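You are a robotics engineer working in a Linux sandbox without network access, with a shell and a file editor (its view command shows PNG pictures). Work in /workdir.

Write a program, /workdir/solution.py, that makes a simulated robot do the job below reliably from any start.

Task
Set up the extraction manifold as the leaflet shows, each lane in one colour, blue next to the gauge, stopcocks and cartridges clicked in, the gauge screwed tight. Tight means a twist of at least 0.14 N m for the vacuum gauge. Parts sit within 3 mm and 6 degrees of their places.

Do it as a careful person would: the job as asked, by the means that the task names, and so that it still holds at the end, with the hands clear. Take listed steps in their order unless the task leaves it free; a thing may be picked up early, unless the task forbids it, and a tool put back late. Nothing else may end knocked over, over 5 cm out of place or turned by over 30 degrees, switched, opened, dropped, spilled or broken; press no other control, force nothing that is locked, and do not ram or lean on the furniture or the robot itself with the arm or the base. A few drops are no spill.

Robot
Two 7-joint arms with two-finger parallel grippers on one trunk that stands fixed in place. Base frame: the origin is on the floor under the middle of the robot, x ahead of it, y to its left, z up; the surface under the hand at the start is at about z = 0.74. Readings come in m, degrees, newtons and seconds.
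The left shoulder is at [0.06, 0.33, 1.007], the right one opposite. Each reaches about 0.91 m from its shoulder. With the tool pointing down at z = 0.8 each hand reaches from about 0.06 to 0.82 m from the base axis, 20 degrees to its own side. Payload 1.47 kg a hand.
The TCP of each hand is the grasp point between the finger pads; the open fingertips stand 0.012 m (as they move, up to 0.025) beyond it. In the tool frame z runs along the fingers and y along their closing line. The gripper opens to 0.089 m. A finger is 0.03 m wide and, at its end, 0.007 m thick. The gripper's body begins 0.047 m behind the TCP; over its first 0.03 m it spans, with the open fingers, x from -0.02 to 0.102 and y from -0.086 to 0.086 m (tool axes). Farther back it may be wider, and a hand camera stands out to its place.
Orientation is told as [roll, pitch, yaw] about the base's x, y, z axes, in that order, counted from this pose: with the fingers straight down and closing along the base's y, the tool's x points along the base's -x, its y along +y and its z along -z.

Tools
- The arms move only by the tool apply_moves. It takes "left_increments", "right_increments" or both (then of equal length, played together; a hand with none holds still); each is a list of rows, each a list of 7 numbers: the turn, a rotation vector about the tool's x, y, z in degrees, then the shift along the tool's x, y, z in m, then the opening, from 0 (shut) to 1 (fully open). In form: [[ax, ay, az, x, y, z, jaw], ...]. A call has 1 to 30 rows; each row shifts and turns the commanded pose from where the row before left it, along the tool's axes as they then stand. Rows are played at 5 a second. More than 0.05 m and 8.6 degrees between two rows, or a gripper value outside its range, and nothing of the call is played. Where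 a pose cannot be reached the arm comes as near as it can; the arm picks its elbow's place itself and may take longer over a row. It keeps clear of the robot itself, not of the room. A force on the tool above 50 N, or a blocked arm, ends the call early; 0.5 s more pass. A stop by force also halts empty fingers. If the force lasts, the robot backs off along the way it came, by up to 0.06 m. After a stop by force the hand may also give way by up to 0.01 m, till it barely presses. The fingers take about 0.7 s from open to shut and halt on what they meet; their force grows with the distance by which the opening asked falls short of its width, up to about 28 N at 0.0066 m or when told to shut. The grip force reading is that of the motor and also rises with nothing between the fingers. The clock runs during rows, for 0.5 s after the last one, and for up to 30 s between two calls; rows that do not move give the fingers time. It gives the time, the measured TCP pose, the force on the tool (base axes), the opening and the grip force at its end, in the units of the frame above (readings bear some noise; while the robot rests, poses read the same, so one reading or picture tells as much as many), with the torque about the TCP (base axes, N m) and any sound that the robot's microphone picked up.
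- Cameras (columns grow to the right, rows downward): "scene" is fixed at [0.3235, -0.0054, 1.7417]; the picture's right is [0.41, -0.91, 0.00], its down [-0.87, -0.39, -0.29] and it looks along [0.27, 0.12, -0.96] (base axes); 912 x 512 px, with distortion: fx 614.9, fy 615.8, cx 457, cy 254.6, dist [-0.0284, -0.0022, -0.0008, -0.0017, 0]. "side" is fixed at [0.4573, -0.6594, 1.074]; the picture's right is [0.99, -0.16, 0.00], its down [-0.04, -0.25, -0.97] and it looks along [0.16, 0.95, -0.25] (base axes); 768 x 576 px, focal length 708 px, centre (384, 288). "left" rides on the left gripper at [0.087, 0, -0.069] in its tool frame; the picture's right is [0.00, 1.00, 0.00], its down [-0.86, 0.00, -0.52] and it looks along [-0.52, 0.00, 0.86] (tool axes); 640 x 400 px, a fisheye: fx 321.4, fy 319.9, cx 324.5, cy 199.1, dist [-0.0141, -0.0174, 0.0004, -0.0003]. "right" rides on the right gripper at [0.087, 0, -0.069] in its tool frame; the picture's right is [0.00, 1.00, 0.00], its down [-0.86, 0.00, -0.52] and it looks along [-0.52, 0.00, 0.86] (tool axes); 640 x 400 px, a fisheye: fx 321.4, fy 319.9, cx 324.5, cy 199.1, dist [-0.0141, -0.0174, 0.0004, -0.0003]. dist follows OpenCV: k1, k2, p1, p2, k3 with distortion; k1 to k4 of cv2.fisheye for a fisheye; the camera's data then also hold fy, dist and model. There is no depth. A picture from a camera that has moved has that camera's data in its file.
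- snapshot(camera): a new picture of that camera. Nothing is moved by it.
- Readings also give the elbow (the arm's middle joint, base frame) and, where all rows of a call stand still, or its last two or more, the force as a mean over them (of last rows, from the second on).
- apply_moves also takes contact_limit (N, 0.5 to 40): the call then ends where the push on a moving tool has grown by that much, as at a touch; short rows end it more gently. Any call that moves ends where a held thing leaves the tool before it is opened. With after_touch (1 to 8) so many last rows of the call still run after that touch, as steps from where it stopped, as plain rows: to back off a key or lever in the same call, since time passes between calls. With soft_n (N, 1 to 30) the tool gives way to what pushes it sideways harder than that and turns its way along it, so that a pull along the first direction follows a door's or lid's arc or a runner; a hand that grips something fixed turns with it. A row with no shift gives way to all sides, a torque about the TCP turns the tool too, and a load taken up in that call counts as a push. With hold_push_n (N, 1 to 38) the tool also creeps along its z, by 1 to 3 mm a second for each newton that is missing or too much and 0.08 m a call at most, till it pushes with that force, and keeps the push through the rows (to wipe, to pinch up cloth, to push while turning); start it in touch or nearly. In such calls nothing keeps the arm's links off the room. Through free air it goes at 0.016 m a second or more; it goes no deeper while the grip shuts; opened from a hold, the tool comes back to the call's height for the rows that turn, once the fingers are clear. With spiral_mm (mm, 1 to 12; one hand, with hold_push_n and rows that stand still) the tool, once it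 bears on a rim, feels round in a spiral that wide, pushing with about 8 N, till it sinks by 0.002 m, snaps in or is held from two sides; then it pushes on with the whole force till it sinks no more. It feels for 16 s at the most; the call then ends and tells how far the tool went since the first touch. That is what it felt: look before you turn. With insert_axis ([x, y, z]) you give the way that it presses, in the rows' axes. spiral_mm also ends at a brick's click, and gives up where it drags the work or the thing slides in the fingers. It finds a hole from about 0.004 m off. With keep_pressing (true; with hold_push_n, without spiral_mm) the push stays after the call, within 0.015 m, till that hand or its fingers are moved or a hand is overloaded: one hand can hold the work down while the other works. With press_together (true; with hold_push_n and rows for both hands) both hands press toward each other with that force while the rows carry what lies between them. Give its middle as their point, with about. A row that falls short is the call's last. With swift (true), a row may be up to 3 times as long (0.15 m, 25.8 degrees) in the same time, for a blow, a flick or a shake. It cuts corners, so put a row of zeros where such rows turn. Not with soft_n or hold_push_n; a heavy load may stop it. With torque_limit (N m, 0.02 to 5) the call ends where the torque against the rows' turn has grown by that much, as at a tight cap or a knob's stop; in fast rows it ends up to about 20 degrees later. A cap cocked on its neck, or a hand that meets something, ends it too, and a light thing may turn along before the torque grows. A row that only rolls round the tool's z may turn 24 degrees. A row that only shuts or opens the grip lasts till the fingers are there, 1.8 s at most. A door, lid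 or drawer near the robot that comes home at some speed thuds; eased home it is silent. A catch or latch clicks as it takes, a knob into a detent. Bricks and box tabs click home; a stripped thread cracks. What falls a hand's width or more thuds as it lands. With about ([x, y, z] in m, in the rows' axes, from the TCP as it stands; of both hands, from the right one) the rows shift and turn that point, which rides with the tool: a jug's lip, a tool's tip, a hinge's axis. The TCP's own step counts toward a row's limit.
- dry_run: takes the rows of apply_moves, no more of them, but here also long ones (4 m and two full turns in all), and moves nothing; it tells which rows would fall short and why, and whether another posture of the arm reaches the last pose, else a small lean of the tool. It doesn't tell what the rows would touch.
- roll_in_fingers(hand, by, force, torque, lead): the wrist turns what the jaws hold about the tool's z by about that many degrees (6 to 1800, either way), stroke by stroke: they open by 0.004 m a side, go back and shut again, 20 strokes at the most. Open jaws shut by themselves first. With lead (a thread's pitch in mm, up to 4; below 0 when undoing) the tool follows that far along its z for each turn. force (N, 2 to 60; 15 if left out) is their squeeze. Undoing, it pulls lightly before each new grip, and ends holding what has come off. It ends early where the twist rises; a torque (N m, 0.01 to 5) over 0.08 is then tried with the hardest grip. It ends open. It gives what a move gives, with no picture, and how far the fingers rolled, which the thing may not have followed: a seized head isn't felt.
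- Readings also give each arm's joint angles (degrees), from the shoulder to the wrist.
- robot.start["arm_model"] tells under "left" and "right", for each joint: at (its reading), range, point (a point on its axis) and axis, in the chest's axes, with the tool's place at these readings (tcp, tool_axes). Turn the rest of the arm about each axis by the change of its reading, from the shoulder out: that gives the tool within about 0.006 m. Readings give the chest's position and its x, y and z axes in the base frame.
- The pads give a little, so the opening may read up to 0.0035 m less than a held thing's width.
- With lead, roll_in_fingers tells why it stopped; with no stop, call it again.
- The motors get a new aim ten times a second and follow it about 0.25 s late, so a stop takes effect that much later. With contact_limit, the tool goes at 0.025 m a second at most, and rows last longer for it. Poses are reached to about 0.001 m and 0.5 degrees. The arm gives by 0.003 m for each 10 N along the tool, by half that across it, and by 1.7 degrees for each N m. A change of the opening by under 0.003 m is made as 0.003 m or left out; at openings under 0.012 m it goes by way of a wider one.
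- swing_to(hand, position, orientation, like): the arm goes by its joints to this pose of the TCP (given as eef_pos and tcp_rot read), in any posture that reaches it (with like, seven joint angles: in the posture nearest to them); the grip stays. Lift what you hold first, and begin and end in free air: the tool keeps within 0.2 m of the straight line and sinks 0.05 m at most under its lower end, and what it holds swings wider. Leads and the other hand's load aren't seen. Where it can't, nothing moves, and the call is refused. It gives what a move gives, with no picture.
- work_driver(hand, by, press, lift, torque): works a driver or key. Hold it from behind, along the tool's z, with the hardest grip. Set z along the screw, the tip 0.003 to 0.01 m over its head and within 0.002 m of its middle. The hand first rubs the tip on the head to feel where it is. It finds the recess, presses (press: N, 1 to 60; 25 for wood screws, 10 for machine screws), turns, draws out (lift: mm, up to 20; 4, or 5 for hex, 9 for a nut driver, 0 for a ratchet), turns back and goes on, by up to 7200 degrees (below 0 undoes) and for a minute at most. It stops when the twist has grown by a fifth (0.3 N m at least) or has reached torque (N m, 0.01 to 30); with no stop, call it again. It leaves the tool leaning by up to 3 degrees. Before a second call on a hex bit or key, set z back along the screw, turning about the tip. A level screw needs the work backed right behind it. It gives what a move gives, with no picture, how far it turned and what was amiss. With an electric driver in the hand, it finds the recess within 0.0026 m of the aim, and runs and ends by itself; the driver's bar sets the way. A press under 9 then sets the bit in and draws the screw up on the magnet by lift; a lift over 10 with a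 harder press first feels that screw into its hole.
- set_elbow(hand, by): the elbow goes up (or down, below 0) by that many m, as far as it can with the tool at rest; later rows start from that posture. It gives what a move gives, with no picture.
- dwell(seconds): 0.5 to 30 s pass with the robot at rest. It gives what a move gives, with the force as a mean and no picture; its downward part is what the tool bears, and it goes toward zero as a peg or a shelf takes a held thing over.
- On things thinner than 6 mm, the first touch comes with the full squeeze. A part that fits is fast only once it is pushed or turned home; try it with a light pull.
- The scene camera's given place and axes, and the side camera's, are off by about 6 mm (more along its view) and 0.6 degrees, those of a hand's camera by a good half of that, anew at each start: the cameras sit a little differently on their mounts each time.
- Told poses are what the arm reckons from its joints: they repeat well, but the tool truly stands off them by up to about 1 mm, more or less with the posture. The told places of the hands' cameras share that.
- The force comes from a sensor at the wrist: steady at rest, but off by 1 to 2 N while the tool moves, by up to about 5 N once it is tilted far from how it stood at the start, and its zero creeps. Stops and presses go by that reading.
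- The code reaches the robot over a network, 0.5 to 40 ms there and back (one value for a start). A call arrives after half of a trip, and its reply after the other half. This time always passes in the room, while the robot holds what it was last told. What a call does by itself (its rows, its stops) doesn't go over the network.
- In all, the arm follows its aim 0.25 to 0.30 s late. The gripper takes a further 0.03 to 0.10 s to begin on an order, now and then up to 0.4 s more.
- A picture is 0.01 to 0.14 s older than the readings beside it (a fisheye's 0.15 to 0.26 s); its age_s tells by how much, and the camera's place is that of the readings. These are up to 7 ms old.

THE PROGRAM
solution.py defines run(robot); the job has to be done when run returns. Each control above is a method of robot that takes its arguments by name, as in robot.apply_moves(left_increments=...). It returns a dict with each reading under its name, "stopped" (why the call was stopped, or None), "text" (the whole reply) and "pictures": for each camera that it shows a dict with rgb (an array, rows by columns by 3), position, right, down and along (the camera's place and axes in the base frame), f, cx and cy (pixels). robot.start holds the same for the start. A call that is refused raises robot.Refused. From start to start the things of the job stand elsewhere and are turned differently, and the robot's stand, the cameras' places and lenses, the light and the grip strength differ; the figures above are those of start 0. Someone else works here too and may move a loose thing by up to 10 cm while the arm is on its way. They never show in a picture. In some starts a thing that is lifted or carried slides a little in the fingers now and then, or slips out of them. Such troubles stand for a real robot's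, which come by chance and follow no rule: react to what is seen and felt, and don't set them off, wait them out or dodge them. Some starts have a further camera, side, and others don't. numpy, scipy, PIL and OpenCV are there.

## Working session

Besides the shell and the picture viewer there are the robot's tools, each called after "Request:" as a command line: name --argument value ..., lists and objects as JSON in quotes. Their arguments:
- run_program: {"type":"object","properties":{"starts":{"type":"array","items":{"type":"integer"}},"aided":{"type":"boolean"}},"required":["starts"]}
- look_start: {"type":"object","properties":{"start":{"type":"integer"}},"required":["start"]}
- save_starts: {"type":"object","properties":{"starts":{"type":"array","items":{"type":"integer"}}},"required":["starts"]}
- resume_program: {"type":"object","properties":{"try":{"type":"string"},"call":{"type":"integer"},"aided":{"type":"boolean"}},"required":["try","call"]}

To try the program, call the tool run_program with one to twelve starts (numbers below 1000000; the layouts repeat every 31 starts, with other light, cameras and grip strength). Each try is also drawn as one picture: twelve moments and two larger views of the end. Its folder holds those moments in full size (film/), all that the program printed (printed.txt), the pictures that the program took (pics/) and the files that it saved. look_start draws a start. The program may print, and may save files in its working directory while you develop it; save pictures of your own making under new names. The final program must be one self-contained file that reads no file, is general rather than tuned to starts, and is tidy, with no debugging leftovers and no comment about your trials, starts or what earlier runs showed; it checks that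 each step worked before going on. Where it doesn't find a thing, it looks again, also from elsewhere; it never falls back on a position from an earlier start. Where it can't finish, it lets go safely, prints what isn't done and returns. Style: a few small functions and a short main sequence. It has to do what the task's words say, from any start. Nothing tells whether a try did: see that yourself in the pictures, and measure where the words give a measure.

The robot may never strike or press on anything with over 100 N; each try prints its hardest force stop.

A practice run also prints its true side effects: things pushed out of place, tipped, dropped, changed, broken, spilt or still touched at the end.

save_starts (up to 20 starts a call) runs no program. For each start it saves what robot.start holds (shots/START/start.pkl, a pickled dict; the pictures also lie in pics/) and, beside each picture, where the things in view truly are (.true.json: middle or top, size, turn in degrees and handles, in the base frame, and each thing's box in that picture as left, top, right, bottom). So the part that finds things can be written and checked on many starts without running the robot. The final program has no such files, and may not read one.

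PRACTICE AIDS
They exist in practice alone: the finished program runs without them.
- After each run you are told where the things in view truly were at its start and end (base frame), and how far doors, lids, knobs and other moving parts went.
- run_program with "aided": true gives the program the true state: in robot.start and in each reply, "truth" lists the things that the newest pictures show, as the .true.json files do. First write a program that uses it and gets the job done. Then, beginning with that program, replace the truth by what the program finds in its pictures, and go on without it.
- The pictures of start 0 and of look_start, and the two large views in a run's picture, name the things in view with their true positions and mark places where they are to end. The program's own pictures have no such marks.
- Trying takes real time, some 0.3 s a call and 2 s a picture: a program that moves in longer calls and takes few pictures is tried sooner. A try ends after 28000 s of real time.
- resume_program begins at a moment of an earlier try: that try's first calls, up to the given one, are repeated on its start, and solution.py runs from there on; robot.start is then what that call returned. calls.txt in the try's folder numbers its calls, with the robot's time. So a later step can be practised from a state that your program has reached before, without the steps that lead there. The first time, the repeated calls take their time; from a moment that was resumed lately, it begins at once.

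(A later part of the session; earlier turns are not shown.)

View /workdir/view/a.png

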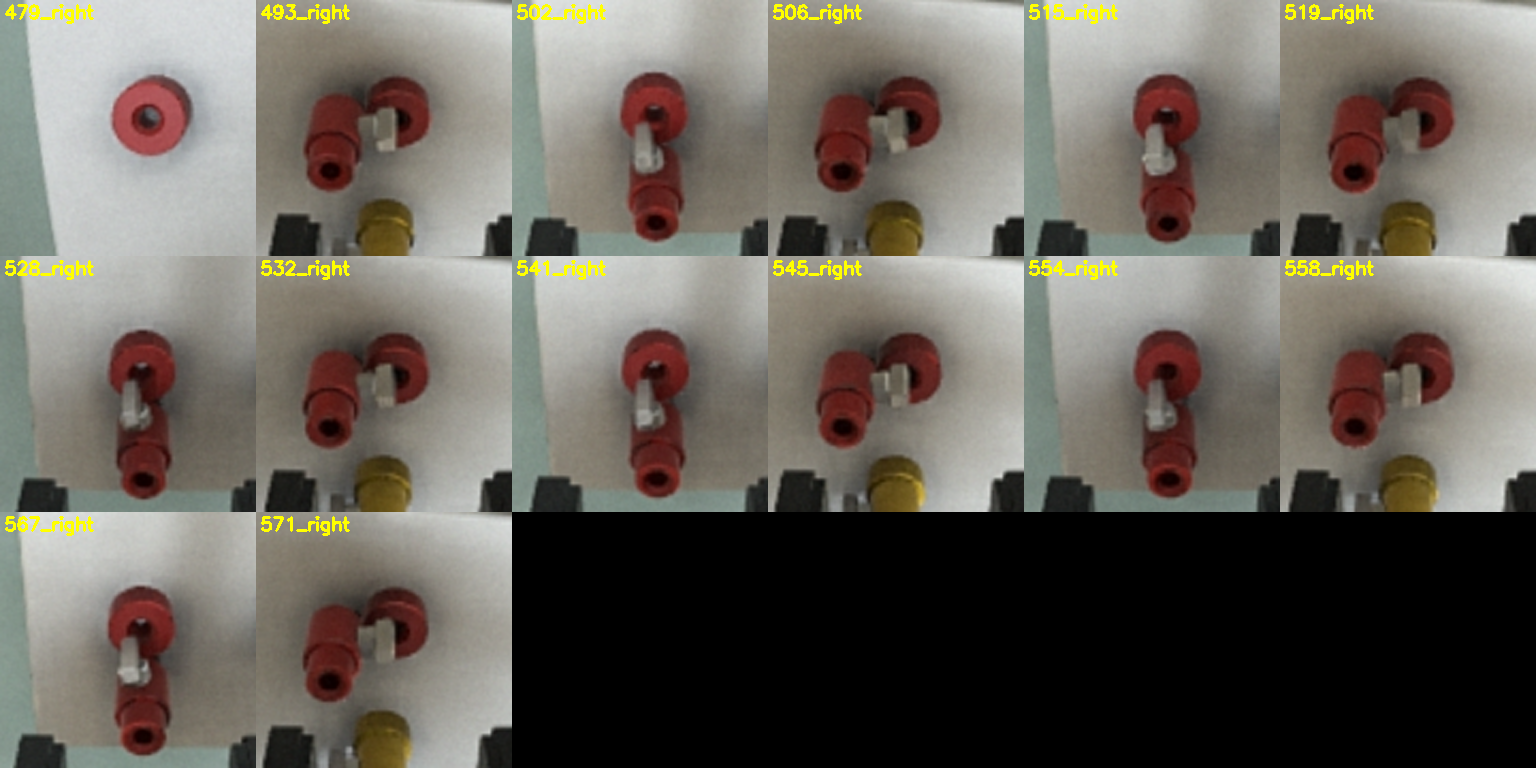

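```bash
cd /workdir; cmp solution.py runs/043_start164/solution.py && echo "same file as tested"; grep -n -E "^(import|from) " solution.py; grep -c -E "open\(|pickle|truth|#dev" solution.py; wc -l solution.py
```

```text
same file as tested
7:import copy
8:import functools
9:import itertools
10:from collections import Counter, namedtuple
11:from dataclasses import dataclass, replace
13:import cv2
14:import numpy as np
15:from numpy.linalg import inv, norm
16:from scipy.optimize import least_squares
17:from scipy.spatial.transform import Rotation
0
1641 solution.py
```

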